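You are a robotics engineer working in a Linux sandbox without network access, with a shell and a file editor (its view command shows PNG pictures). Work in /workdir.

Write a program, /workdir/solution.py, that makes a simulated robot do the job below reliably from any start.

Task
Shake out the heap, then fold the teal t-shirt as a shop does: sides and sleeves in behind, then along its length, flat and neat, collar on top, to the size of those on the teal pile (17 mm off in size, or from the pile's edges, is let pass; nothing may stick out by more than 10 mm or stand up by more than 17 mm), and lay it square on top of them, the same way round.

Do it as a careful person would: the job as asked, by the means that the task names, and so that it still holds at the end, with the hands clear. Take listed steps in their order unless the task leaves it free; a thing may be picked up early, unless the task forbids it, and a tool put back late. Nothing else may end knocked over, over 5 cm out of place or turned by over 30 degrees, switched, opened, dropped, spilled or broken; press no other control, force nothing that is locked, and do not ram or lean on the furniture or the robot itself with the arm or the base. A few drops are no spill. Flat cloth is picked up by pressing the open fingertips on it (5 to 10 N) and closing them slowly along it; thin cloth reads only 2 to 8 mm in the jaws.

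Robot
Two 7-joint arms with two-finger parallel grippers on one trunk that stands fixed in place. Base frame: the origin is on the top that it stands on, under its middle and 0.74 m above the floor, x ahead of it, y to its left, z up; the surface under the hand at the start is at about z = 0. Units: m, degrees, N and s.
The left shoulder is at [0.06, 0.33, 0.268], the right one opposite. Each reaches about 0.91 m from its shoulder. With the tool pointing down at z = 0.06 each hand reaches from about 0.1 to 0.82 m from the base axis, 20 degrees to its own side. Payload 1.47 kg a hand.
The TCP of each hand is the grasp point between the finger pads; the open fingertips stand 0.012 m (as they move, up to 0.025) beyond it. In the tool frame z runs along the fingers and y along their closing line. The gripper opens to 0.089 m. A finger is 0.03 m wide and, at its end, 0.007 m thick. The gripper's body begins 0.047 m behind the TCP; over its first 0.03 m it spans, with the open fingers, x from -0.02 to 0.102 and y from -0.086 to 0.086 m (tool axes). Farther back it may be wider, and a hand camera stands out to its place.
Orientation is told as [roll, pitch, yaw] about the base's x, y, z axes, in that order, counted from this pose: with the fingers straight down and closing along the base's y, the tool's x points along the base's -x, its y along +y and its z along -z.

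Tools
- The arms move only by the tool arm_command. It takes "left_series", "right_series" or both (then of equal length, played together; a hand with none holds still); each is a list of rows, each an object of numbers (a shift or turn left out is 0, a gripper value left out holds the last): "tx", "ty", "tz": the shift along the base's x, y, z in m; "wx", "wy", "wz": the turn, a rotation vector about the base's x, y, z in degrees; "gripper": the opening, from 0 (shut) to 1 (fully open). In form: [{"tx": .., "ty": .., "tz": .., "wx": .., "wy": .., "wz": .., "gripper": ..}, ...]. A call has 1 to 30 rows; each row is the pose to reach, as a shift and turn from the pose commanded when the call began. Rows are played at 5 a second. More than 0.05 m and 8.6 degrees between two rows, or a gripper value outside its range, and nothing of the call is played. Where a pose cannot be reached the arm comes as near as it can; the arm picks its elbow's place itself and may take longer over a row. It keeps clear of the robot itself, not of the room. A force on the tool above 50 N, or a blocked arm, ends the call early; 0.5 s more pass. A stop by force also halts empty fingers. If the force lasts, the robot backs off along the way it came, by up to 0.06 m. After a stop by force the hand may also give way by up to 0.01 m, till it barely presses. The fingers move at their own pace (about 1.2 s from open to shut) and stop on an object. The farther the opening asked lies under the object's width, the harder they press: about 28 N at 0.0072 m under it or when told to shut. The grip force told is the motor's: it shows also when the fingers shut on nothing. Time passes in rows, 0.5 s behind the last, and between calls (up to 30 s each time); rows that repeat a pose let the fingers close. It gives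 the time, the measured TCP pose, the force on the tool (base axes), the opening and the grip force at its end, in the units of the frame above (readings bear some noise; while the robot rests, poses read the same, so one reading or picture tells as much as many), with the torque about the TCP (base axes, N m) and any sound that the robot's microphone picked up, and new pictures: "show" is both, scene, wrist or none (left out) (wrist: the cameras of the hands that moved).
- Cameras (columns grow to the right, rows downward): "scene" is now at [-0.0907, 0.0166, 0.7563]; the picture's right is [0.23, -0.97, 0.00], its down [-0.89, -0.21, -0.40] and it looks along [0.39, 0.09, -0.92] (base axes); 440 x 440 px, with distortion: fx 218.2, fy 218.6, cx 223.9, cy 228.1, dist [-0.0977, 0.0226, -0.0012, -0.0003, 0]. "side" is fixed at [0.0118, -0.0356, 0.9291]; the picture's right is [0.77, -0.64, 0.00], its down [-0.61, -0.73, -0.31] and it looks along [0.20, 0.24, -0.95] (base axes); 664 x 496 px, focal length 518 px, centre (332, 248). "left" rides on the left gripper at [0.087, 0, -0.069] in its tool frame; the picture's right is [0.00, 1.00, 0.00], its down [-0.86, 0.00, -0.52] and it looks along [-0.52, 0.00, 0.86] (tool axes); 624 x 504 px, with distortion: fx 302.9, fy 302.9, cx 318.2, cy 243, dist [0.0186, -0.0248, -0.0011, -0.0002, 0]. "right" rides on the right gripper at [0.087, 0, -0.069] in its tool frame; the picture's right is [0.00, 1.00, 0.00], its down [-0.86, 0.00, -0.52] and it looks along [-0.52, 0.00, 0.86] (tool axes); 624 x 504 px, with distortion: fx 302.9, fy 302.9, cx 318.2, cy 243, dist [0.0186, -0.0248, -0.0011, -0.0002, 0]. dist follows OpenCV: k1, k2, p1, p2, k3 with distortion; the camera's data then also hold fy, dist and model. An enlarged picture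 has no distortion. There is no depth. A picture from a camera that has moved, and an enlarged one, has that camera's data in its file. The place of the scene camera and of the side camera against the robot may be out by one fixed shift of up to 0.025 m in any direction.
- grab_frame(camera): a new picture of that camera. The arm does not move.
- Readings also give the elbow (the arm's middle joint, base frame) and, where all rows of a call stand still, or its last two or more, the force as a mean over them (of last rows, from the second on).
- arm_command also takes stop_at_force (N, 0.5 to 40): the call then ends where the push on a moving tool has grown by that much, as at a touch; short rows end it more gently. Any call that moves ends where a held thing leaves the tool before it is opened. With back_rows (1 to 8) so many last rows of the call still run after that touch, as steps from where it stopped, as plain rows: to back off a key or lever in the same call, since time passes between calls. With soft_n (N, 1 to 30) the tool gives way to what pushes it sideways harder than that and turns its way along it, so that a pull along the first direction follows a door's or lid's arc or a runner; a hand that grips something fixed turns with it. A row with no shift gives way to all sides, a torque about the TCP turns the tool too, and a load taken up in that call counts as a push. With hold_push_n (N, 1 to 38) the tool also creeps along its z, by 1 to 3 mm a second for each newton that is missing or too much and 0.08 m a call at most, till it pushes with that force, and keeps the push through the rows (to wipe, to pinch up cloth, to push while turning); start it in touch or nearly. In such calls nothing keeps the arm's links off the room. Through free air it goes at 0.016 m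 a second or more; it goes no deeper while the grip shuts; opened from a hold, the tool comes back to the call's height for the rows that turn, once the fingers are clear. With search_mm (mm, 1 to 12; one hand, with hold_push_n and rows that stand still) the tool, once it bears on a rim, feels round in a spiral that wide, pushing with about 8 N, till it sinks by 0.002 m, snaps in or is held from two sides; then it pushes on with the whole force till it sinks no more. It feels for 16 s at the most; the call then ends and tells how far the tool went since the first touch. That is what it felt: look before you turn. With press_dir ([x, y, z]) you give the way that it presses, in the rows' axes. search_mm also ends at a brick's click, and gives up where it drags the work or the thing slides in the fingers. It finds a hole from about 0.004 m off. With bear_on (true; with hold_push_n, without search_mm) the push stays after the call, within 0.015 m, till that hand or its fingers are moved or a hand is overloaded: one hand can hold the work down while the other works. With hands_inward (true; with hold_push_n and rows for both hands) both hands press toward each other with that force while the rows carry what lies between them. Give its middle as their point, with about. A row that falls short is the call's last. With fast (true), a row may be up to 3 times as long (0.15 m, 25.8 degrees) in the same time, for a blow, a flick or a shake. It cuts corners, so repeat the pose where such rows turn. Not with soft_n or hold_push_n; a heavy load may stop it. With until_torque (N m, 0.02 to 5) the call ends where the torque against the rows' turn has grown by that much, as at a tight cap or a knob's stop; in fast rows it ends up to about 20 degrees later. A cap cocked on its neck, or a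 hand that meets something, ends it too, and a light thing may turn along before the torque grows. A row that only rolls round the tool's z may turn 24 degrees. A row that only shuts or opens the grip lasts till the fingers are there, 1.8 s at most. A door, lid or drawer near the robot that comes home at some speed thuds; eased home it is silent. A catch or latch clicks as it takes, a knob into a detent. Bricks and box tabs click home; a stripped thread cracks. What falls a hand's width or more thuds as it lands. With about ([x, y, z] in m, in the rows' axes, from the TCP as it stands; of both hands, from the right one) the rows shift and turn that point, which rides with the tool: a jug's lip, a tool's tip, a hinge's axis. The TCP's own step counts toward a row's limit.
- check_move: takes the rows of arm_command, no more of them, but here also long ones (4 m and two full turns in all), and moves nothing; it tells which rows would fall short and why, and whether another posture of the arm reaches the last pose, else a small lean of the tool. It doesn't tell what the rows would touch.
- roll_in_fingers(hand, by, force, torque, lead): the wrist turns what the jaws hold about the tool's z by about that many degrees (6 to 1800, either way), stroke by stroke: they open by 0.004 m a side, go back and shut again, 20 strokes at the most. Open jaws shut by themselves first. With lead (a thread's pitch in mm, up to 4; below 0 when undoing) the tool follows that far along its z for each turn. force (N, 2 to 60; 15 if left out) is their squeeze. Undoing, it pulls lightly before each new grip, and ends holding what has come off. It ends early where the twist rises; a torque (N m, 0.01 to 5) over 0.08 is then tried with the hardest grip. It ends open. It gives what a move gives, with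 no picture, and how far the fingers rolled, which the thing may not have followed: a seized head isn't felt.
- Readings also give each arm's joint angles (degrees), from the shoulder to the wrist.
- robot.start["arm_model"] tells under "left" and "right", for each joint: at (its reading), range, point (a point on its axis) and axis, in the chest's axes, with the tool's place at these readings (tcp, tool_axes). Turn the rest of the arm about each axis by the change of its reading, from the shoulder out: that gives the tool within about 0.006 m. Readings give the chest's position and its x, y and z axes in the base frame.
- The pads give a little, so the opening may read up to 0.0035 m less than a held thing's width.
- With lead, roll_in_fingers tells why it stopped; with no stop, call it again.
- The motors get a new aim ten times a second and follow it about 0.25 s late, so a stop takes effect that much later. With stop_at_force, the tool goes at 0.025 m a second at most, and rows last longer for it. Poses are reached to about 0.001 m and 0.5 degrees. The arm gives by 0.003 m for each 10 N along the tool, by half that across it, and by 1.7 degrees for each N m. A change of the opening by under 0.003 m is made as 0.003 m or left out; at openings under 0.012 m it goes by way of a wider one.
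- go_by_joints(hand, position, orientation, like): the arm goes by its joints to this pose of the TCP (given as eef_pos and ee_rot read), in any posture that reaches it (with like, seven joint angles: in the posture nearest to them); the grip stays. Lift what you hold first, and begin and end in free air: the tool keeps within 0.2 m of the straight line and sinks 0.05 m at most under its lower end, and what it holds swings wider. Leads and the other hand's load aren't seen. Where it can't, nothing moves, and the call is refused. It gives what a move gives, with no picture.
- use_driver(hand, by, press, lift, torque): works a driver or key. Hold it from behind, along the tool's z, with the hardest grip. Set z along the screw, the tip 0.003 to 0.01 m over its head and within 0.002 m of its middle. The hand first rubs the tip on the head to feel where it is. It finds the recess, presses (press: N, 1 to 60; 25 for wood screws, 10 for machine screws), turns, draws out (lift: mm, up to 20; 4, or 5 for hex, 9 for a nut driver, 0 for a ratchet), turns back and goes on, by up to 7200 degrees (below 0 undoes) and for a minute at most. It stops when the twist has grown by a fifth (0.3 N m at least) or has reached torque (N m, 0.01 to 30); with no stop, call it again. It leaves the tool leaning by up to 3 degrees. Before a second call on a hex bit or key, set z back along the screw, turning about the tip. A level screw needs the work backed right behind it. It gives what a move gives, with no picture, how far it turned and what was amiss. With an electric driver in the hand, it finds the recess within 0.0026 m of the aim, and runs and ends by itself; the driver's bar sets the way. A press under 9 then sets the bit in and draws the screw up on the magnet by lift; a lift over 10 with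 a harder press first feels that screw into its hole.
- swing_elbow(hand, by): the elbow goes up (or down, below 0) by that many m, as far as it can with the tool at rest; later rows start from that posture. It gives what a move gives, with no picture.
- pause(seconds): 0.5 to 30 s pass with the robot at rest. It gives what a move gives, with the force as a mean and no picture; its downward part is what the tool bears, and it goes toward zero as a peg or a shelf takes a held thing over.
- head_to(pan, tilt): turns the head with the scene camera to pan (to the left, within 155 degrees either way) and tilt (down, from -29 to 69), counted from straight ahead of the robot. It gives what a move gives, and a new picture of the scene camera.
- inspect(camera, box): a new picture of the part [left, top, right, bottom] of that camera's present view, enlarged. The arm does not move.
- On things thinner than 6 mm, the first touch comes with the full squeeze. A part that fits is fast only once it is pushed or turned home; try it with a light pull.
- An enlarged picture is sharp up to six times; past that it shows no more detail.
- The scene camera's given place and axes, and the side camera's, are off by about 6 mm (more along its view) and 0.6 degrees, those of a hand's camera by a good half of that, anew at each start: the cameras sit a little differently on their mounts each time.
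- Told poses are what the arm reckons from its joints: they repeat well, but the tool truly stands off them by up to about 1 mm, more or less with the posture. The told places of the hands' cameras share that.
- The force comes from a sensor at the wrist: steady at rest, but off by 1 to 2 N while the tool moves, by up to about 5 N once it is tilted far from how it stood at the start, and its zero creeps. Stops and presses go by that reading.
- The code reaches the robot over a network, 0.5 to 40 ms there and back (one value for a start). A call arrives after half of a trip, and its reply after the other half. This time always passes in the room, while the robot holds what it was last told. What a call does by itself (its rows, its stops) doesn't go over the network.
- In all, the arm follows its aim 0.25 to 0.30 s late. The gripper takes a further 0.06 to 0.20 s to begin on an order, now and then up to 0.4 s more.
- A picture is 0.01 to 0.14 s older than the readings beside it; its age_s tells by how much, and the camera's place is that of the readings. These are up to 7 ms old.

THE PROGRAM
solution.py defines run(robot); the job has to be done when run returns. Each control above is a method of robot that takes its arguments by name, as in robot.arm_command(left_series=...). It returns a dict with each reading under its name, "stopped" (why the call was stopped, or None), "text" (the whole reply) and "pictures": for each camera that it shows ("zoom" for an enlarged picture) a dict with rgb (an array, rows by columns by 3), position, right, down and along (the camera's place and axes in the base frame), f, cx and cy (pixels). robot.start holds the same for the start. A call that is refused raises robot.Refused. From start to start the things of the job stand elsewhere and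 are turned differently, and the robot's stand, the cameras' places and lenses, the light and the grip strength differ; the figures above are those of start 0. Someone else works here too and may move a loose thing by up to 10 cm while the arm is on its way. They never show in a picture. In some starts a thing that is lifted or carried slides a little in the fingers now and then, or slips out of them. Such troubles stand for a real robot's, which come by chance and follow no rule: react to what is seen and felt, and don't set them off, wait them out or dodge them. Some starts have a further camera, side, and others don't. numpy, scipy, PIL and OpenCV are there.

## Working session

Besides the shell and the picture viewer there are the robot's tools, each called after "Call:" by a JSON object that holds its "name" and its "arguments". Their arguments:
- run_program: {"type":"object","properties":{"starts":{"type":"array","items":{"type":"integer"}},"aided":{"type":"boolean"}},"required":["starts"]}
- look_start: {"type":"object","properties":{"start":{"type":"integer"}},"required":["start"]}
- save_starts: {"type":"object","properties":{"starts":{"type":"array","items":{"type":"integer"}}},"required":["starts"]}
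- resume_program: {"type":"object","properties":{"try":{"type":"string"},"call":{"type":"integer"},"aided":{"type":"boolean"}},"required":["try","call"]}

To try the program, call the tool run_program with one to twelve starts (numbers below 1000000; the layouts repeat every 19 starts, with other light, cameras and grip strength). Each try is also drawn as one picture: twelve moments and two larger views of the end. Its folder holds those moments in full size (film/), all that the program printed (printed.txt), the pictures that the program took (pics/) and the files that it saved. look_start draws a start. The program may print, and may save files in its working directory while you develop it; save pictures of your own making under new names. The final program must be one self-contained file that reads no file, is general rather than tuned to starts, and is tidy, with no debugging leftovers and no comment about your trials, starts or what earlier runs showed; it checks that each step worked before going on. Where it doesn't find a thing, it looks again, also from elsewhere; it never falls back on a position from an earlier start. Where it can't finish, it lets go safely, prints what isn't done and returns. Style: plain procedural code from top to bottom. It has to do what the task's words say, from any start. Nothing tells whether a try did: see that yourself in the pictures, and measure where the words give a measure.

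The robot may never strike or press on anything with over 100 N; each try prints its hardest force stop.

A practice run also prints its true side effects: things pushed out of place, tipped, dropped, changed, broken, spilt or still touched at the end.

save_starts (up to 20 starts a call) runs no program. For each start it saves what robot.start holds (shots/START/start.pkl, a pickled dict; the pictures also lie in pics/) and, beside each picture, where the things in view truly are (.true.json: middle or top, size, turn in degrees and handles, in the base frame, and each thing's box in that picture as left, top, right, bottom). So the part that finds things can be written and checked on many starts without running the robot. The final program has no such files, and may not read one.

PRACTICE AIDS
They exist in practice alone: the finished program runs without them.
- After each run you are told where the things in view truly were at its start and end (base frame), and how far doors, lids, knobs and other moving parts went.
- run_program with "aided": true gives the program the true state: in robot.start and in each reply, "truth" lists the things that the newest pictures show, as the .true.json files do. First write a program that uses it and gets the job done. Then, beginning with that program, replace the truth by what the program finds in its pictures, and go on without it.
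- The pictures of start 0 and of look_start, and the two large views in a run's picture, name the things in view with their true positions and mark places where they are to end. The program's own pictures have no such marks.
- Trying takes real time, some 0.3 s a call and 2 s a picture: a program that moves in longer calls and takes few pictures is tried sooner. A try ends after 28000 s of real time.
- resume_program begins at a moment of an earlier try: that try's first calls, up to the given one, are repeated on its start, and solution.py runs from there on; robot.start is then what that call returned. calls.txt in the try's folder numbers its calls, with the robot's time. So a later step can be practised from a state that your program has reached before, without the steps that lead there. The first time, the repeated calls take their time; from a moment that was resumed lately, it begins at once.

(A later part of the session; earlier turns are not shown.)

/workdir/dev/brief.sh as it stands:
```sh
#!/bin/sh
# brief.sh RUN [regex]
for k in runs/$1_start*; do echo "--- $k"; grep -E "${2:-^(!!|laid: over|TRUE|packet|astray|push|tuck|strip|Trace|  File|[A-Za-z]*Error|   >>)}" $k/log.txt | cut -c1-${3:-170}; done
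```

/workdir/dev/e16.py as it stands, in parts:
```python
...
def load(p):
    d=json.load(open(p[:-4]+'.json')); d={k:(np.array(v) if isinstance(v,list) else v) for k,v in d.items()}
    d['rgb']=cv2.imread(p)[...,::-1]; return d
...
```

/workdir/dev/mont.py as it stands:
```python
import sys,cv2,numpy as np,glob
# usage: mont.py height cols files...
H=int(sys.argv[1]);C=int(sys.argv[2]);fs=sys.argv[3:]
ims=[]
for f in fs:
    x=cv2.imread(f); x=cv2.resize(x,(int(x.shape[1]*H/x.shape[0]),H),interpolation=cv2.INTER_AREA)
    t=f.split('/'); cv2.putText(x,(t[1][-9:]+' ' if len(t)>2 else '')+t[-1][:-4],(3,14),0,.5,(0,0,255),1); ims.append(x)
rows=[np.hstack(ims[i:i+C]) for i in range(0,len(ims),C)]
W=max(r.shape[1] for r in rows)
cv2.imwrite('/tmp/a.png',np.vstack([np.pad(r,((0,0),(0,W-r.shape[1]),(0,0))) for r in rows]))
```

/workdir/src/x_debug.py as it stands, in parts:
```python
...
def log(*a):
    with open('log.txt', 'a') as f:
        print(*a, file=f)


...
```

Call:
{"name": "run_program", "arguments": {"starts": [171,177,162,164,165,166,169,170,175,176,178,172], "aided": true}}

```text
start 171: the program ran to its end; ended at 323 s after 142 calls; force stops 0; side effects: none; picture: runs/048_start171/film.png
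truly, at the start (base frame, m): teal t-shirt middle [0.169, 0.057, 0.032], its own corners (two of the hem, then the upper outer ends) [[0.165, 0.136, 0.001], [0.174, 0.064, 0.001], [0.071, 0.008, 0.001], [0.246, 0.112, 0.001]], the middle of its top edge [0.147, -0.027, 0.005], 20% lying open
truly, at the end (base frame, m): teal t-shirt middle [0.118, 0.533, 0.054], its own corners (two of the hem, then the upper outer ends) [[0.205, 0.581, 0.049], [0.159, 0.463, 0.046], [0.141, 0.474, 0.057], [0.155, 0.549, 0.054]], the middle of its top edge [0.234, 0.477, 0.038], 30% lying open; folded teal t-shirt middle [0.126, 0.528, 0.031], turned -113.0 degrees; folded teal t-shirt middle [0.13, 0.535, 0.01], turned -115.0 degrees; duster middle [0.281, 0.764, 0.018], its own corners [[0.374, 0.816, 0.005], [0.371, 0.729, 0.01], [0.189, 0.758, 0.001], [0.242, 0.85, 0.001]], 25% lying open

start 177: the program ran to its end; ended at 323 s after 149 calls; force stops 0; side effects: none; picture: runs/048_start177/film.png
truly, at the start (base frame, m): teal t-shirt middle [0.169, 0.057, 0.032], its own corners (two of the hem, then the upper outer ends) [[0.165, 0.136, 0.001], [0.174, 0.064, 0.001], [0.071, 0.008, 0.001], [0.246, 0.112, 0.001]], the middle of its top edge [0.147, -0.027, 0.005], 20% lying open
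truly, at the end (base frame, m): teal t-shirt middle [0.078, 0.545, 0.054], its own corners (two of the hem, then the upper outer ends) [[0.155, 0.574, 0.043], [0.125, 0.481, 0.047], [0.122, 0.51, 0.045], [0.104, 0.579, 0.057]], the middle of its top edge [0.204, 0.515, 0.042], 30% lying open; duster middle [0.281, 0.764, 0.018], its own corners [[0.374, 0.816, 0.005], [0.371, 0.729, 0.01], [0.189, 0.758, 0.001], [0.242, 0.85, 0.001]], 25% lying open; folded teal t-shirt middle [0.092, 0.539, 0.031], turned -104.0 degrees; folded teal t-shirt middle [0.099, 0.536, 0.01], turned -106.0 degrees

start 162: the program ran to its end; ended at 335 s after 152 calls; force stops 0; side effects: none; picture: runs/048_start162/film.png
truly, at the start (base frame, m): teal t-shirt middle [0.151, 0.063, 0.032], its own corners (two of the hem, then the upper outer ends) [[0.155, -0.016, 0.001], [0.146, 0.056, 0.001], [0.249, 0.112, 0.001], [0.074, 0.008, 0.001]], the middle of its top edge [0.173, 0.147, 0.005], 20% lying open; folded teal t-shirt middle [0.14, 0.526, 0.031], turned -96.0 degrees
truly, at the end (base frame, m): teal t-shirt middle [0.127, 0.511, 0.054], its own corners (two of the hem, then the upper outer ends) [[0.191, 0.571, 0.049], [0.198, 0.474, 0.047], [0.152, 0.51, 0.05], [0.171, 0.583, 0.051]], the middle of its top edge [0.256, 0.519, 0.039], 30% lying open; folded teal t-shirt middle [0.139, 0.507, 0.031], turned -89.0 degrees; folded teal t-shirt middle [0.145, 0.509, 0.01], turned -91.0 degrees; duster middle [0.281, 0.764, 0.018], its own corners [[0.375, 0.816, 0.005], [0.372, 0.729, 0.01], [0.19, 0.757, 0.001], [0.243, 0.85, 0.001]], 25% lying open

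start 164: the program ran to its end; ended at 334 s after 153 calls; force stops 0; side effects: none; picture: runs/048_start164/film.png
truly, at the start (base frame, m): teal t-shirt middle [0.169, 0.057, 0.032], its own corners (two of the hem, then the upper outer ends) [[0.165, 0.136, 0.001], [0.174, 0.064, 0.001], [0.071, 0.008, 0.001], [0.246, 0.112, 0.001]], the middle of its top edge [0.147, -0.027, 0.005], 20% lying open
truly, at the end (base frame, m): teal t-shirt middle [0.139, 0.559, 0.053], its own corners (two of the hem, then the upper outer ends) [[0.199, 0.639, 0.043], [0.205, 0.538, 0.046], [0.196, 0.506, 0.049], [0.171, 0.595, 0.054]], the middle of its top edge [0.261, 0.579, 0.032], 29% lying open; folded teal t-shirt middle [0.145, 0.551, 0.031], turned -84.0 degrees; folded teal t-shirt middle [0.156, 0.558, 0.01], turned -86.0 degrees; duster middle [0.281, 0.764, 0.018], its own corners [[0.375, 0.816, 0.005], [0.372, 0.729, 0.01], [0.19, 0.757, 0.001], [0.243, 0.85, 0.001]], 25% lying open

start 165: the program ran to its end; ended at 334 s after 157 calls; force stops 0; side effects: none; picture: runs/048_start165/film.png
truly, at the start (base frame, m): teal t-shirt middle [0.151, 0.063, 0.032], its own corners (two of the hem, then the upper outer ends) [[0.155, -0.016, 0.001], [0.146, 0.056, 0.001], [0.249, 0.112, 0.001], [0.074, 0.008, 0.001]], the middle of its top edge [0.173, 0.147, 0.005], 20% lying open; duster middle [0.281, 0.764, 0.018], its own corners [[0.375, 0.816, 0.005], [0.372, 0.729, 0.01], [0.19, 0.757, 0.001], [0.243, 0.85, 0.001]], 25% lying open; folded teal t-shirt middle [0.101, 0.552, 0.031], turned -75.0 degrees; folded teal t-shirt middle [0.111, 0.564, 0.01], turned -78.0 degrees
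truly, at the end (base frame, m): teal t-shirt middle [0.095, 0.572, 0.054], its own corners (two of the hem, then the upper outer ends) [[0.129, 0.677, 0.049], [0.178, 0.564, 0.051], [0.112, 0.578, 0.047], [0.104, 0.656, 0.055]], the middle of its top edge [0.214, 0.619, 0.039], 30% lying open; folded teal t-shirt middle [0.105, 0.57, 0.031], turned -67.0 degrees; duster middle [0.281, 0.764, 0.018], its own corners [[0.375, 0.816, 0.005], [0.372, 0.729, 0.01], [0.19, 0.757, 0.001], [0.243, 0.85, 0.001]], 25% lying open; folded teal t-shirt middle [0.112, 0.574, 0.01], turned -69.0 degrees

start 166: the program ran to its end; ended at 341 s after 163 calls; force stops 0; side effects: none; picture: runs/048_start166/film.png
truly, at the start (base frame, m): teal t-shirt middle [0.151, 0.063, 0.032], its own corners (two of the hem, then the upper outer ends) [[0.155, -0.016, 0.001], [0.146, 0.056, 0.001], [0.249, 0.112, 0.001], [0.074, 0.008, 0.001]], the middle of its top edge [0.173, 0.147, 0.005], 20% lying open
truly, at the end (base frame, m): teal t-shirt middle [0.12, 0.558, 0.054], its own corners (two of the hem, then the upper outer ends) [[0.182, 0.647, 0.045], [0.197, 0.528, 0.043], [0.122, 0.536, 0.055], [0.162, 0.635, 0.057]], the middle of its top edge [0.245, 0.57, 0.043], 29% lying open; folded teal t-shirt middle [0.141, 0.557, 0.031], turned -80.0 degrees; folded teal t-shirt middle [0.149, 0.566, 0.01], turned -83.0 degrees; duster middle [0.281, 0.764, 0.018], its own corners [[0.374, 0.816, 0.005], [0.371, 0.729, 0.01], [0.189, 0.758, 0.001], [0.242, 0.85, 0.001]], 25% lying open

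start 169: the program ran to its end; ended at 337 s after 162 calls; force stops 0; side effects: none; picture: runs/048_start169/film.png
truly, at the start (base frame, m): teal t-shirt middle [0.151, 0.063, 0.032], its own corners (two of the hem, then the upper outer ends) [[0.155, -0.016, 0.001], [0.146, 0.056, 0.001], [0.249, 0.112, 0.001], [0.074, 0.008, 0.001]], the middle of its top edge [0.173, 0.147, 0.005], 20% lying open; folded teal t-shirt middle [0.198, 0.565, 0.031], turned -88.0 degrees; folded teal t-shirt middle [0.208, 0.57, 0.01], turned -91.0 degrees; duster middle [0.281, 0.764, 0.018], its own corners [[0.375, 0.816, 0.005], [0.372, 0.729, 0.01], [0.19, 0.757, 0.001], [0.243, 0.85, 0.001]], 25% lying open
truly, at the end (base frame, m): teal t-shirt middle [0.177, 0.554, 0.055], its own corners (two of the hem, then the upper outer ends) [[0.229, 0.627, 0.048], [0.261, 0.521, 0.045], [0.184, 0.532, 0.056], [0.228, 0.624, 0.052]], the middle of its top edge [0.307, 0.579, 0.042], 29% lying open; folded teal t-shirt middle [0.192, 0.556, 0.031], turned -77.0 degrees; duster middle [0.281, 0.764, 0.018], its own corners [[0.375, 0.816, 0.005], [0.372, 0.729, 0.01], [0.19, 0.757, 0.001], [0.243, 0.85, 0.001]], 25% lying open

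start 170: the program ran to its end; ended at 333 s after 142 calls; force stops 0; side effects: none; picture: runs/048_start170/film.png
truly, at the start (base frame, m): teal t-shirt middle [0.169, 0.057, 0.032], its own corners (two of the hem, then the upper outer ends) [[0.165, 0.136, 0.001], [0.174, 0.064, 0.001], [0.071, 0.008, 0.001], [0.246, 0.112, 0.001]], the middle of its top edge [0.147, -0.027, 0.005], 20% lying open
truly, at the end (base frame, m): teal t-shirt middle [0.099, 0.524, 0.053], its own corners (two of the hem, then the upper outer ends) [[0.189, 0.554, 0.043], [0.147, 0.462, 0.045], [0.102, 0.462, 0.056], [0.1, 0.513, 0.049]], the middle of its top edge [0.211, 0.463, 0.043], 31% lying open; folded teal t-shirt middle [0.114, 0.517, 0.031], turned -118.0 degrees; folded teal t-shirt middle [0.118, 0.523, 0.01], turned -120.0 degrees; duster middle [0.281, 0.764, 0.018], its own corners [[0.374, 0.816, 0.005], [0.371, 0.729, 0.01], [0.189, 0.758, 0.001], [0.242, 0.85, 0.001]], 25% lying open

start 175: the program ran to its end; ended at 285 s after 136 calls; force stops 0; side effects: none; picture: runs/048_start175/film.png
truly, at the start (base frame, m): teal t-shirt middle [0.476, 0.292, 0.032], its own corners (two of the hem, then the upper outer ends) [[0.424, 0.232, 0.001], [0.468, 0.29, 0.001], [0.581, 0.257, 0.001], [0.383, 0.307, 0.001]], the middle of its top edge [0.551, 0.335, 0.005], 20% lying open; folded teal t-shirt middle [0.273, -0.025, 0.031], turned 55.0 degrees; folded teal t-shirt middle [0.257, -0.026, 0.01], turned 52.0 degrees
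truly, at the end (base frame, m): teal t-shirt middle [0.274, -0.029, 0.054], its own corners (two of the hem, then the upper outer ends) [[0.204, -0.032, 0.044], [0.257, 0.065, 0.046], [0.249, 0.057, 0.054], [0.257, -0.051, 0.059]], the middle of its top edge [0.173, 0.046, 0.033], 29% lying open; folded teal t-shirt middle [0.273, -0.025, 0.031], turned 55.0 degrees; folded teal t-shirt middle [0.257, -0.026, 0.01], turned 52.0 degrees

start 176: the program ran to its end; ended at 319 s after 133 calls; force stops 0; side effects: none; picture: runs/048_start176/film.png
truly, at the start (base frame, m): teal t-shirt middle [0.169, 0.057, 0.032], its own corners (two of the hem, then the upper outer ends) [[0.165, 0.136, 0.001], [0.174, 0.064, 0.001], [0.071, 0.008, 0.001], [0.246, 0.112, 0.001]], the middle of its top edge [0.147, -0.027, 0.005], 20% lying open
truly, at the end (base frame, m): teal t-shirt middle [0.04, 0.504, 0.054], its own corners (two of the hem, then the upper outer ends) [[0.129, 0.575, 0.044], [0.113, 0.462, 0.046], [0.036, 0.448, 0.05], [0.06, 0.526, 0.048]], the middle of its top edge [0.159, 0.471, 0.043], 29% lying open; duster middle [0.281, 0.764, 0.018], its own corners [[0.374, 0.816, 0.005], [0.371, 0.729, 0.01], [0.189, 0.758, 0.001], [0.242, 0.85, 0.001]], 25% lying open; folded teal t-shirt middle [0.052, 0.506, 0.031], turned -95.0 degrees; folded teal t-shirt middle [0.054, 0.505, 0.01], turned -96.0 degrees

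start 178: the program ran to its end; ended at 650 s after 306 calls; force stops 0; side effects: none; picture: runs/048_start178/film.png
truly, at the start (base frame, m): teal t-shirt middle [0.485, 0.274, 0.032], its own corners (two of the hem, then the upper outer ends) [[0.538, 0.333, 0.001], [0.493, 0.276, 0.001], [0.381, 0.309, 0.001], [0.578, 0.259, 0.001]], the middle of its top edge [0.41, 0.231, 0.005], 20% lying open; folded teal t-shirt middle [0.219, -0.092, 0.031], turned 65.0 degrees; folded teal t-shirt middle [0.206, -0.093, 0.01], turned 62.0 degrees
truly, at the end (base frame, m): teal t-shirt middle [0.229, -0.097, 0.055], its own corners (two of the hem, then the upper outer ends) [[0.134, -0.112, 0.046], [0.179, -0.026, 0.051], [0.259, -0.04, 0.051], [0.195, -0.12, 0.051]], the middle of its top edge [0.122, -0.038, 0.043], 29% lying open; folded teal t-shirt middle [0.219, -0.092, 0.031], turned 65.0 degrees; folded teal t-shirt middle [0.206, -0.093, 0.01], turned 62.0 degrees
fetch_pile: the folded shirt is not square or not of the pile's size
lay_by_hem: the hem does not lie open
lay_by_hem: the hem does not lie open
lay_by_hem: the hem does not lie open
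check_open: the shirt does not lie open
check_open: the shirt does not lie open

start 172: the program ran to its end; ended at 229 s after 109 calls; force stops 0; side effects: none; picture: runs/048_start172/film.png
truly, at the start (base frame, m): teal t-shirt middle [0.485, 0.274, 0.032], its own corners (two of the hem, then the upper outer ends) [[0.538, 0.333, 0.001], [0.493, 0.276, 0.001], [0.381, 0.309, 0.001], [0.578, 0.259, 0.001]], the middle of its top edge [0.41, 0.231, 0.005], 20% lying open; folded teal t-shirt middle [0.264, -0.012, 0.031], turned 64.0 degrees; folded teal t-shirt middle [0.25, -0.012, 0.01], turned 61.0 degrees
truly, at the end (base frame, m): teal t-shirt middle [0.274, -0.014, 0.054], its own corners (two of the hem, then the upper outer ends) [[0.183, -0.036, 0.048], [0.26, 0.059, 0.051], [0.27, 0.044, 0.054], [0.247, -0.014, 0.048]], the middle of its top edge [0.166, 0.053, 0.041], 30% lying open; folded teal t-shirt middle [0.264, -0.012, 0.031], turned 64.0 degrees; folded teal t-shirt middle [0.25, -0.012, 0.01], turned 61.0 degrees
```

```bash
cd /workdir; sh dev/brief.sh 048 '!!|TRUE final|^laid:|^short|^packet|Error|^tuck|>>' 150 | grep -v 'changed by as much'; python3 dev/mont.py 240 3 $(for d in runs/048_*; do ls $d/m*_rpiled.png | sort -V | tail -1; done)
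```

```text
--- runs/048_start162
packet 0.227 0.185 fill 0.916 slant 0.0 -179.0
laid: over [0.005 0.001 0.005 0.001] top 0.049 269.2
laid: over [0.004 0.001 0.002 0.003] top 0.038 293.8
short [-0.001  0.002  0.002  0.001]
TRUE final mid [-12.   4.] [[-112, 91], [-105, -89], [113, -80], [102, 97]] top 0.071 pile seen off [-0.  3.] 3.2
--- runs/048_start164
packet 0.226 0.177 fill 0.915 slant 0.001 -175.6
laid: over [-0.002  0.017 -0.007  0.007] top 0.044 246.1
tuck left 0.017 [0.56, 0.382]
laid: over [-0.003  0.007 -0.007  0.009] top 0.049 256.5
laid: over [-0.001  0.006 -0.007  0.01 ] top 0.042 283.9
laid: over [ 0.     0.006 -0.007  0.008] top 0.037 307.2
short [ 0.003 -0.003  0.01  -0.004]
TRUE final mid [-5.  9.] [[-114, 82], [-105, -78], [128, -58], [108, 104]] top 0.071 pile seen off [6. 8.] 3.1
--- runs/048_start165
packet 0.219 0.185 fill 0.913 slant 0.001 179.5
laid: over [-0.     0.008  0.007  0.006] top 0.048 280.6
laid: over [0.001 0.007 0.005 0.007] top 0.038 306.0
short [ 0.002 -0.004 -0.002 -0.004]
TRUE final mid [-8.  6.] [[-114, 80], [-101, -85], [113, -88], [107, 91]] top 0.073 pile seen off [5. 6.] 0.9
--- runs/048_start166
packet 0.218 0.181 fill 0.923 slant 0.003 177.7
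laid: over [ 0.005  0.003  0.002 -0.001] top 0.051 288.8
laid: over [0.008 0.002 0.002 0.001] top 0.04 313.3
short [-0.006  0.     0.     0.002]
TRUE final mid [-21.   5.] [[-115, 84], [-119, -85], [101, -76], [101, 85]] top 0.076 pile seen off [-4.  3.] -0.1
--- runs/048_start169
packet 0.22 0.186 fill 0.904 slant 0.002 176.9
laid: over [ 0.005 -0.004  0.001  0.002] top 0.047 278.0
laid: over [ 0.006 -0.004  0.001  0.002] top 0.04 306.4
short [-0.003  0.007  0.002  0.001]
TRUE final mid [-15.   1.] [[-112, 82], [-98, -91], [129, -60], [107, 84]] top 0.077 pile seen off [0. 1.] 1.9
--- runs/048_start170
packet 0.218 0.195 fill 0.904 slant 0.001 -176.4
laid: over [0.003 0.006 0.016 0.   ] top 0.047 254.8
tuck left 0.016 [0.395, 0.136]
tuck left 0.01 [0.44, 0.089]
tuck left 0.008 [0.364, 0.188]
laid: over [ 0.005  0.007  0.002 -0.   ] top 0.046 275.6
laid: over [ 0.006  0.007  0.006 -0.   ] top 0.035 302.4
short [-0.002 -0.002 -0.002  0.005]
TRUE final mid [-17.  -1.] [[-112, -89], [101, -97], [88, 93], [-118, 91]] top 0.071 pile seen off [-0.  6.] 2.7
--- runs/048_start171
packet 0.221 0.186 fill 0.911 slant 0.003 -177.7
laid: over [-0.001  0.007  0.002  0.008] top 0.044 271.1
laid: over [0.001 0.006 0.001 0.007] top 0.038 298.0
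short [ 0.004 -0.001  0.004 -0.002]
TRUE final mid [-9.  1.] [[-103, -87], [120, -84], [96, 101], [-113, 81]] top 0.077 pile seen off [4. 6.] 1.9
--- runs/048_start172
packet 0.227 0.189 fill 0.909 slant 0.006 -20.1
laid: over [0.003 0.002 0.01  0.   ] top 0.041 180.5
tuck left 0.01 [0.294, 0.085]
laid: over [0.001 0.003 0.004 0.001] top 0.048 194.7
laid: over [0.003 0.003 0.004 0.   ] top 0.035 220.5
short [0.001 0.001 0.    0.003]
TRUE final mid [-10.  -3.] [[-107, 87], [-109, -94], [109, -89], [99, 94]] top 0.074 pile seen off [-2.  1.] 0.5
--- runs/048_start175
packet 0.228 0.192 fill 0.876 slant 0.001 -19.6
laid: over [-0.001  0.012  0.018  0.003] top 0.052 214.4
tuck left 0.018 [0.305, 0.08]
tuck left 0.012 [0.178, -0.091]
laid: over [-0.002  0.001 -0.002 -0.001] top 0.048 233.9
laid: over [-0.002  0.009 -0.     0.006] top 0.037 262.4
tuck left 0.009 [0.173, -0.084]
laid: over [-0.003 -0.001  0.     0.006] top 0.04 276.5
short [ 0.007  0.005  0.004 -0.002]
TRUE final mid [-3.  3.] [[-106, 89], [-104, -79], [125, -67], [109, 92]] top 0.076 pile seen off [1. 4.] 0.8
--- runs/048_start176
packet 0.216 0.183 fill 0.924 slant 0.001 -177.9
laid: over [-0.     0.004  0.011 -0.001] top 0.051 254.9
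tuck left 0.011 [0.426, 0.152]
laid: over [-0.001  0.005  0.002  0.001] top 0.048 267.6
laid: over [-0.     0.003  0.004  0.004] top 0.039 291.4
short [ 0.004  0.    -0.001 -0.001]
TRUE final mid [-12.  -3.] [[-113, -88], [109, -96], [99, 83], [-101, 87]] top 0.077 pile seen off [-0. -1.] -0.2
--- runs/048_start177
packet 0.223 0.184 fill 0.893 slant 0.001 -178.1
laid: over [0.005 0.003 0.004 0.01 ] top 0.043 252.4
laid: over [0.007 0.003 0.005 0.01 ] top 0.035 279.2
short [-0.004 -0.    -0.002 -0.006]
TRUE final mid [-15.   2.] [[-110, -85], [118, -76], [89, 99], [-119, 85]] top 0.073 pile seen off [-2.  4.] 4.0
--- runs/048_start178
packet 0.217 0.178 fill 0.915 slant 0.009 -6.1
!! Spoilt the folded shirt is not square or not of the pile's size 
!! Spoilt the hem does not lie open 
!! Spoilt the hem does not lie open 
!! Spoilt the hem does not lie open 
!! Spoilt the shirt does not lie open 
!! Spoilt the shirt does not lie open 
packet 0.218 0.184 fill 0.917 slant 0.002 -6.1
laid: over [ 0.002  0.01  -0.002  0.001] top 0.044 602.4
tuck left 0.01 [0.14, -0.168]
laid: over [ 0.003  0.001 -0.002  0.001] top 0.043 618.3
laid: over [ 0.003  0.001 -0.003  0.002] top 0.037 640.0
short [0.001 0.002 0.006 0.002]
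TRUE final mid [-11.   0.] [[-106, 88], [-106, -87], [107, -86], [96, 82]] top 0.076 pile seen off [1. 1.] 0.4
```

View /tmp/a.png

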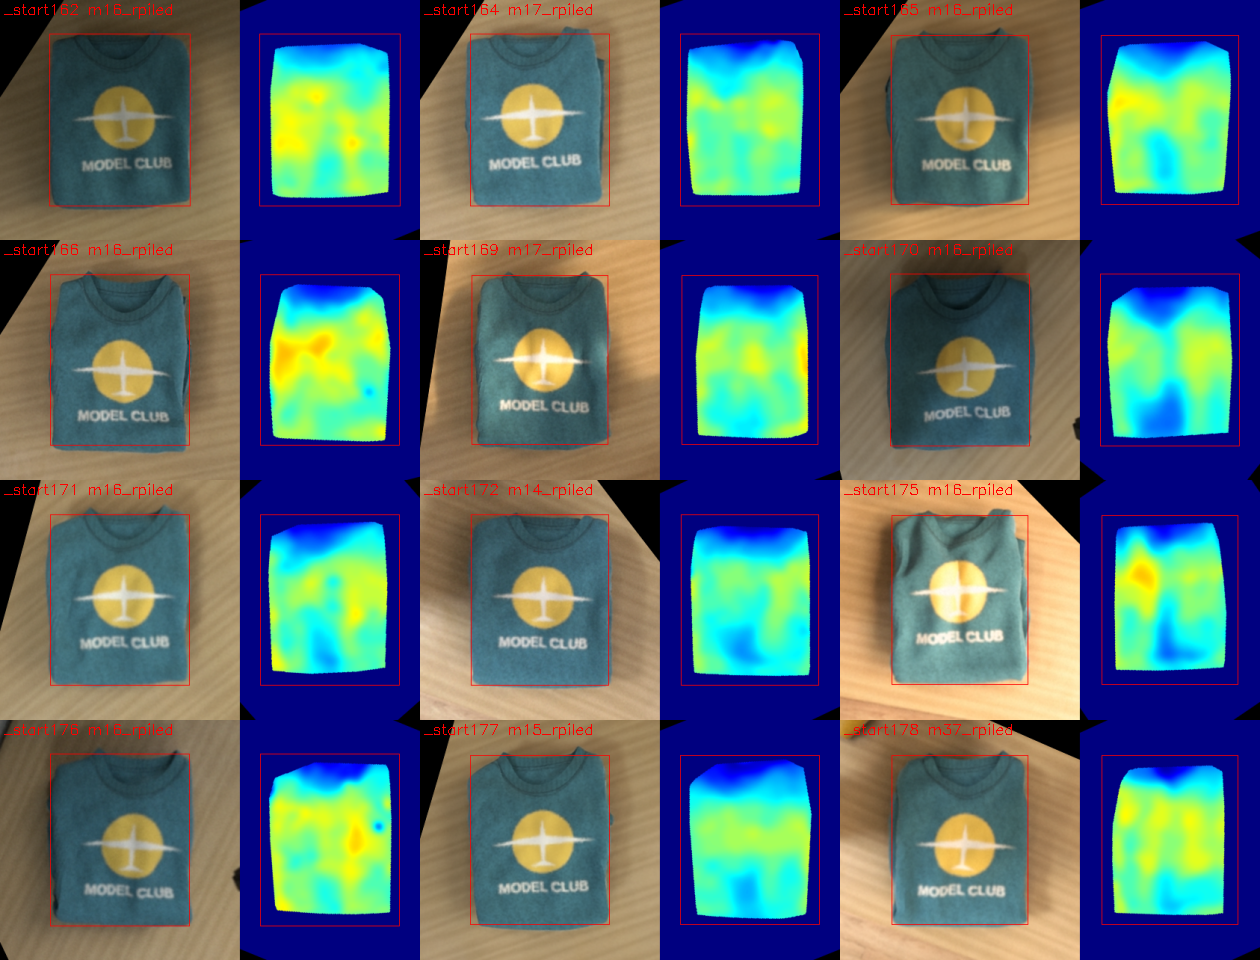

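```bash
cd /workdir && for s in 164 169 175 177 171; do echo "-- $s"; grep '^TRUE\|^laid:\|^push\|^tuck\|^gauged\|^strip' runs/048_start$s/log.txt | cut -c1-170; done; grep -h 'truth {' runs/048_start169/log.txt | tail -1; python3 - <<'EOF'
import json,glob
d=json.load(open(glob.glob('/workdir/shots/4/pics/*scene.true.json')[0])); d=d if isinstance(d,list) else d['things']
for t in d:
    if 'teal' in t['name']: print({k:v for k,v in t.items() if k!='box'})
EOF
```

```text
-- 164
gauged {'centre': [0.137, 0.534], 'up': [1.0, 0.021], 'length': 0.23, 'width': 0.187, 'top': 0.033} 1.2
strip widths [0.178 0.176 0.172 0.168 0.168 0.168] middles [0.004 0.005 0.004 0.003 0.003 0.002] length 0.43 all 0.181 1.8
push left room 0.019 risk 0.0269  [0.487 0.284] -26 fingers [-0.084  0.062] [-45.  12.] 173.5
gauged {'centre': [0.488, 0.29], 'up': [0.947, -0.321], 'length': 0.231, 'width': 0.187, 'top': 0.03} -18.7
laid: over [-0.002  0.017 -0.007  0.007] top 0.044 246.1
TRUE  mid [-6.  8.] [[-97, -80], [127, -60], [106, 103], [-109, 81]] top 0.077 pile seen off [1. 3.] 1.3
tuck left 0.017 [0.56, 0.382]
laid: over [-0.003  0.007 -0.007  0.009] top 0.049 256.5
TRUE  mid [-6.  7.] [[-97, -80], [127, -61], [106, 101], [-108, 81]] top 0.079 pile seen off [1. 3.] 1.3
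laid: over [-0.001  0.006 -0.007  0.01 ] top 0.042 283.9
TRUE  mid [-5.  8.] [[-98, -81], [128, -63], [107, 103], [-114, 81]] top 0.072 pile seen off [1. 3.] 1.3
laid: over [ 0.     0.006 -0.007  0.008] top 0.037 307.2
TRUE  mid [-6.  7.] [[-105, -79], [128, -62], [107, 103], [-115, 81]] top 0.071 pile seen off [1. 3.] 1.3
push left room 0.01 risk 0.0106  [0.147 0.554] 6 fingers [ 0.084 -0.062] [135.  13.] 307.2
TRUE final mid [-5.  9.] [[-114, 82], [-105, -78], [128, -58], [108, 104]] top 0.071 pile seen off [6. 8.] 3.1
-- 169
gauged {'centre': [0.199, 0.567], 'up': [0.999, 0.044], 'length': 0.227, 'width': 0.185, 'top': 0.033} 2.5
strip widths [0.184 0.182 0.18  0.172 0.17  0.167] middles [-0.004 -0.004 -0.001  0.001  0.001  0.001] length 0.429 all 0.19 -0.8
push left room 0.014 risk 0.0134  [0.374 0.266] -18 fingers [-0.073  0.074] [-65.  12.] 210.4
gauged {'centre': [0.362, 0.265], 'up': [0.935, -0.355], 'length': 0.226, 'width': 0.183, 'top': 0.034} -20.8
laid: over [ 0.005 -0.004  0.001  0.002] top 0.047 278.0
TRUE  mid [-14.   0.] [[-96, -90], [113, -76], [112, 75], [-107, 82]] top 0.084 pile seen off [-1.  0.] 0.2
laid: over [ 0.006 -0.004  0.001  0.002] top 0.04 306.4
TRUE  mid [-15.  -1.] [[-99, -91], [113, -78], [114, 75], [-110, 81]] top 0.077 pile seen off [-1.  0.] 0.2
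push left room 0.037 risk 0.002  [0.199 0.566] 3 fingers [ 0.082 -0.06 ] [135.  11.] 306.4
TRUE final mid [-15.   1.] [[-112, 82], [-98, -91], [129, -60], [107, 84]] top 0.077 pile seen off [0. 1.] 1.9
-- 175
gauged {'centre': [0.27, -0.028], 'up': [-0.827, 0.562], 'length': 0.227, 'width': 0.184, 'top': 0.033} 145.8
strip widths [0.179 0.18  0.175 0.173 0.175 0.174] middles [-0.002 -0.002 -0.001 -0.004 -0.006 -0.007] length 0.422 all 0.187 0.0
gauged {'centre': [0.27, -0.028], 'up': [-0.827, 0.562], 'length': 0.226, 'width': 0.183, 'top': 0.034} 145.8
laid: over [-0.001  0.012  0.018  0.003] top 0.052 214.4
TRUE  mid [-6.  3.] [[-108, 90], [-108, -77], [124, -68], [98, 102]] top 0.078 pile seen off [1. 4.] 0.8
tuck left 0.018 [0.305, 0.08]
tuck left 0.012 [0.178, -0.091]
laid: over [-0.002  0.001 -0.002 -0.001] top 0.048 233.9
TRUE  mid [-4.  4.] [[-108, 89], [-104, -79], [119, -68], [94, 101]] top 0.088 pile seen off [1. 4.] 0.8
laid: over [-0.002  0.009 -0.     0.006] top 0.037 262.4
TRUE  mid [-3.  5.] [[-108, 89], [-104, -79], [125, -67], [106, 98]] top 0.072 pile seen off [1. 4.] 0.8
tuck left 0.009 [0.173, -0.084]
laid: over [-0.003 -0.001  0.     0.006] top 0.04 276.5
TRUE  mid [-3.  3.] [[-106, 89], [-104, -79], [125, -67], [109, 92]] top 0.076 pile seen off [1. 4.] 0.8
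TRUE final mid [-3.  3.] [[-106, 89], [-104, -79], [125, -67], [109, 92]] top 0.076 pile seen off [1. 4.] 0.8
-- 177
gauged {'centre': [0.095, 0.556], 'up': [0.991, -0.135], 'length': 0.229, 'width': 0.189, 'top': 0.033} -7.8
strip widths [0.18  0.18  0.178 0.176 0.176 0.178] middles [0.001 0.002 0.003 0.004 0.003 0.001] length 0.432 all 0.184 -0.2
push left room 0.024 risk 0.0296  [0.471 0.256] -43 fingers [-0.096  0.054] [-25.  10.] 172.9
gauged {'centre': [0.484, 0.273], 'up': [0.928, -0.373], 'length': 0.226, 'width': 0.185, 'top': 0.036} -21.9
laid: over [0.005 0.003 0.004 0.01 ] top 0.043 252.4
TRUE  mid [-12.   1.] [[-107, -83], [117, -79], [90, 96], [-110, 84]] top 0.079 pile seen off [-1.  0.] 0.1
laid: over [0.007 0.003 0.005 0.01 ] top 0.035 279.2
TRUE  mid [-13.   0.] [[-108, -86], [118, -81], [84, 102], [-115, 84]] top 0.073 pile seen off [-1.  0.] 0.1
push left room 0.06 risk 0.0127 via [0.424 0.363] -37 fingers [ 0.082 -0.061] [135.  19.] 279.2
push left room 0.028 risk 0.0048  [0.096 0.556] -8 fingers [0.113 0.   ] [-180.    7.] 295.9
TRUE final mid [-15.   2.] [[-110, -85], [118, -76], [89, 99], [-119, 85]] top 0.073 pile seen off [-2.  4.] 4.0
-- 171
gauged {'centre': [0.129, 0.548], 'up': [0.97, -0.242], 'length': 0.23, 'width': 0.189, 'top': 0.032} -14.0
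strip widths [0.184 0.186 0.182 0.179 0.178 0.182] middles [0.002 0.002 0.003 0.004 0.004 0.003] length 0.429 all 0.188 0.2
push left room 0.021 risk 0.0276  [0.456 0.248] -43 fingers [-0.096  0.054] [-25.  11.] 176.6
push left room 0.049 risk 0.0257  [0.456 0.248] -43 fingers [-0.075  0.076] [-65.  14.] 220.7
gauged {'centre': [0.45, 0.252], 'up': [0.751, -0.661], 'length': 0.228, 'width': 0.185, 'top': 0.034} -41.4
laid: over [-0.001  0.007  0.002  0.008] top 0.044 271.1
TRUE  mid [-8.  1.] [[-102, -85], [119, -87], [98, 98], [-107, 84]] top 0.082 pile seen off [-1.  2.] 0.6
laid: over [0.001 0.006 0.001 0.007] top 0.038 298.0
TRUE  mid [-8.  1.] [[-103, -86], [120, -86], [98, 99], [-110, 83]] top 0.077 pile seen off [-1.  2.] 0.6
push left room 0.025 risk 0.0069  [0.131 0.548] -19 fingers [0.114 0.   ] [-180.    7.] 298.0
TRUE final mid [-9.  1.] [[-103, -87], [120, -84], [96, 101], [-113, 81]] top 0.077 pile seen off [4. 6.] 1.9
    truth {'centre': [0.177, 0.554, 0.055], 'corners': [[0.064, 0.611, 0.065], [0.117, 0.445, 0.071], [0.331, 0.527, 0.039], [0.277, 0.662, 0.038]], 'top_z': 0.077, 'lies_open': 0.29, 'neck': [0.307, 0.579, 0.042]}
{'name': 'teal t-shirt', 'centre': [0.476, 0.292, 0.032], 'corners': [[0.593, 0.242, 0.008], [0.577, 0.33, 0.002], [0.356, 0.312, 0.004], [0.369, 0.256, 0.004]], 'top_z': 0.111, 'own_corners': [[0.424, 0.232, 0.001], [0.468, 0.29, 0.001], [0.581, 0.257, 0.001], [0.383, 0.307, 0.001]], 'lies_open': 0.2, 'neck': [0.551, 0.335, 0.005]}
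{'name': 'folded teal t-shirt', 'centre': [0.273, -0.025, 0.031], 'size': [0.189, 0.229, 0.021], 'yaw': 55.0, 'tilt': 0, 'foot_top_z': [0.021, 0.042]}
{'name': 'folded teal t-shirt', 'centre': [0.257, -0.026, 0.01], 'size': [0.189, 0.229, 0.021], 'yaw': 52.0, 'tilt': 0, 'foot_top_z': [-0.002, 0.022]}
```

```bash
cd /workdir && cat > dev/e18.py <<'EOF'
import sys,glob,re,ast,numpy as np
for r in sys.argv[1:]:
  for d in sorted(glob.glob(f'runs/{r}_*')):
    try: L=open(d+'/log.txt').read().split('\n')
    except: continue
    if not any(l.startswith('TRUE final') for l in L): continue
    tee=ast.literal_eval([l for l in L if l.startswith('    truth {')][-1][10:])
    pl=[l for l in L if l.startswith('    truth pile')][-1]; c=np.array(ast.literal_eval(pl[pl.index('['):pl.index(']')+1]))[:2]; a=np.radians(float(pl.split()[-1])+90)
    F=np.array([[np.cos(a),np.sin(a)],[-np.sin(a),np.cos(a)]]).T
    n=(np.array(tee['neck'][:2])-c)@F; C=(np.array(tee['corners'])[:,:2]-c)@F
    over=[l for l in L if l.startswith('laid: over')][-1]; pk=[l for l in L if l.startswith('packet')][-1].split()
    g=[l for l in L if l.startswith('gauged')]; gl=[float(re.search("'length': ([.0-9]+)",x).group(1)) for x in g]
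    print(d[5:],'neck',np.round(1000*n),'z',tee['neck'][2],'cx',np.round(1000*np.sort(C[:,0])).astype(int),'cy',np.round(1000*np.sort(C[:,1])).astype(int),'packet',pk[1],pk[2],'pile',gl[0],gl[-1],over[10:40])
EOF
python3 dev/e18.py 047 048
```

```text
047_start142 neck [110.  -4.] z 0.043 cx [-122 -106   89  111] cy [-88 -80  89  90] packet 0.223 0.183 pile 0.229 0.228  [ 0.006 -0.001 -0.001  0.003]
047_start144 neck [116.  -9.] z 0.04 cx [-108 -106   95  115] cy [-89 -88  92  97] packet 0.222 0.193 pile 0.227 0.23  [0.004 0.003 0.003 0.008] top
047_start148 neck [118. -11.] z 0.033 cx [-110 -108  109  125] cy [-89 -79  86  87] packet 0.225 0.182 pile 0.231 0.227  [ 0.005 -0.001 -0.     0.007]
047_start149 neck [116.   8.] z 0.04 cx [-122 -118  111  117] cy [-79 -70  78  88] packet 0.225 0.179 pile 0.235 0.228  [ 0.007 -0.001  0.001  0.004]
047_start151 neck [119. -10.] z 0.036 cx [-96 -95 107 114] cy [-90 -88  78  90] packet 0.215 0.185 pile 0.227 0.228  [-0.006  0.001  0.004  0.002]
047_start153 neck [121. -22.] z 0.035 cx [-109  -97  111  119] cy [-90 -80  87  91] packet 0.222 0.182 pile 0.228 0.228  [-0.002  0.001  0.001  0.003]
047_start154 neck [112. -14.] z 0.043 cx [-115 -109  103  112] cy [-91 -90  74  92] packet 0.22 0.191 pile 0.227 0.229  [0.006 0.004 0.004 0.003] top
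047_start155 neck [120.  -2.] z 0.034 cx [-109 -104  109  119] cy [-90 -82  80  87] packet 0.222 0.177 pile 0.229 0.229  [0.006 0.002 0.005 0.008] top
047_start156 neck [110.   4.] z 0.043 cx [-117 -115   88  109] cy [-82 -75  91  99] packet 0.224 0.197 pile 0.228 0.228  [0.007 0.007 0.008 0.001] top
047_start157 neck [105. -30.] z 0.043 cx [-110 -108   95  116] cy [-91 -85  72  88] packet 0.226 0.186 pile 0.227 0.228  [ 0.005  0.006  0.008 -0.001]
047_start159 neck [121. -24.] z 0.031 cx [-114 -114  111  121] cy [-95 -91  78  82] packet 0.233 0.189 pile 0.228 0.23  [ 0.003 -0.001  0.007  0.011]
047_start160 neck [119. -20.] z 0.034 cx [-112 -101  110  117] cy [-92 -88  79  90] packet 0.229 0.19 pile 0.229 0.23  [0.008 0.004 0.006 0.002] top
048_start162 neck [117.  10.] z 0.039 cx [-112 -105  102  113] cy [-89 -80  91  97] packet 0.227 0.185 pile 0.23 0.23  [0.004 0.001 0.002 0.003] top
048_start164 neck [118.  16.] z 0.032 cx [-114 -105  108  128] cy [-78 -58  82 104] packet 0.226 0.177 pile 0.23 0.231  [ 0.     0.006 -0.007  0.008]
048_start165 neck [119.   3.] z 0.039 cx [-114 -101  107  113] cy [-88 -85  80  91] packet 0.219 0.185 pile 0.228 0.227  [0.001 0.007 0.005 0.007] top
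048_start166 neck [105.  -5.] z 0.043 cx [-119 -115  101  101] cy [-85 -76  84  85] packet 0.218 0.181 pile 0.229 0.229  [0.008 0.002 0.002 0.001] top
048_start169 neck [117.  -3.] z 0.042 cx [-112  -98  107  129] cy [-91 -60  82  84] packet 0.22 0.186 pile 0.227 0.226  [ 0.006 -0.004  0.001  0.002]
048_start170 neck [111.  -2.] z 0.043 cx [-118 -112   88  101] cy [-97 -89  91  93] packet 0.218 0.195 pile 0.229 0.229  [ 0.006  0.007  0.006 -0.   ]
048_start171 neck [119.  -5.] z 0.038 cx [-113 -103   96  120] cy [-87 -84  81 101] packet 0.221 0.186 pile 0.23 0.228  [0.001 0.006 0.001 0.007] top
048_start172 neck [117. -15.] z 0.041 cx [-109 -107   99  109] cy [-94 -89  87  94] packet 0.227 0.189 pile 0.23 0.228  [0.003 0.003 0.004 0.   ] top
048_start175 neck [123.  -1.] z 0.033 cx [-106 -104  109  125] cy [-79 -67  89  92] packet 0.228 0.192 pile 0.227 0.226  [-0.003 -0.001  0.     0.006]
048_start176 neck [110. -26.] z 0.043 cx [-113 -101   99  109] cy [-96 -88  83  87] packet 0.216 0.183 pile 0.226 0.23  [-0.     0.003  0.004  0.004]
048_start177 neck [114.   4.] z 0.042 cx [-119 -110   89  118] cy [-85 -76  85  99] packet 0.223 0.184 pile 0.229 0.226  [0.007 0.003 0.005 0.01 ] top
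048_start178 neck [111.  -8.] z 0.043 cx [-106 -106   96  107] cy [-87 -86  82  88] packet 0.218 0.184 pile 0.228 0.226  [ 0.003  0.001 -0.003  0.002]
```

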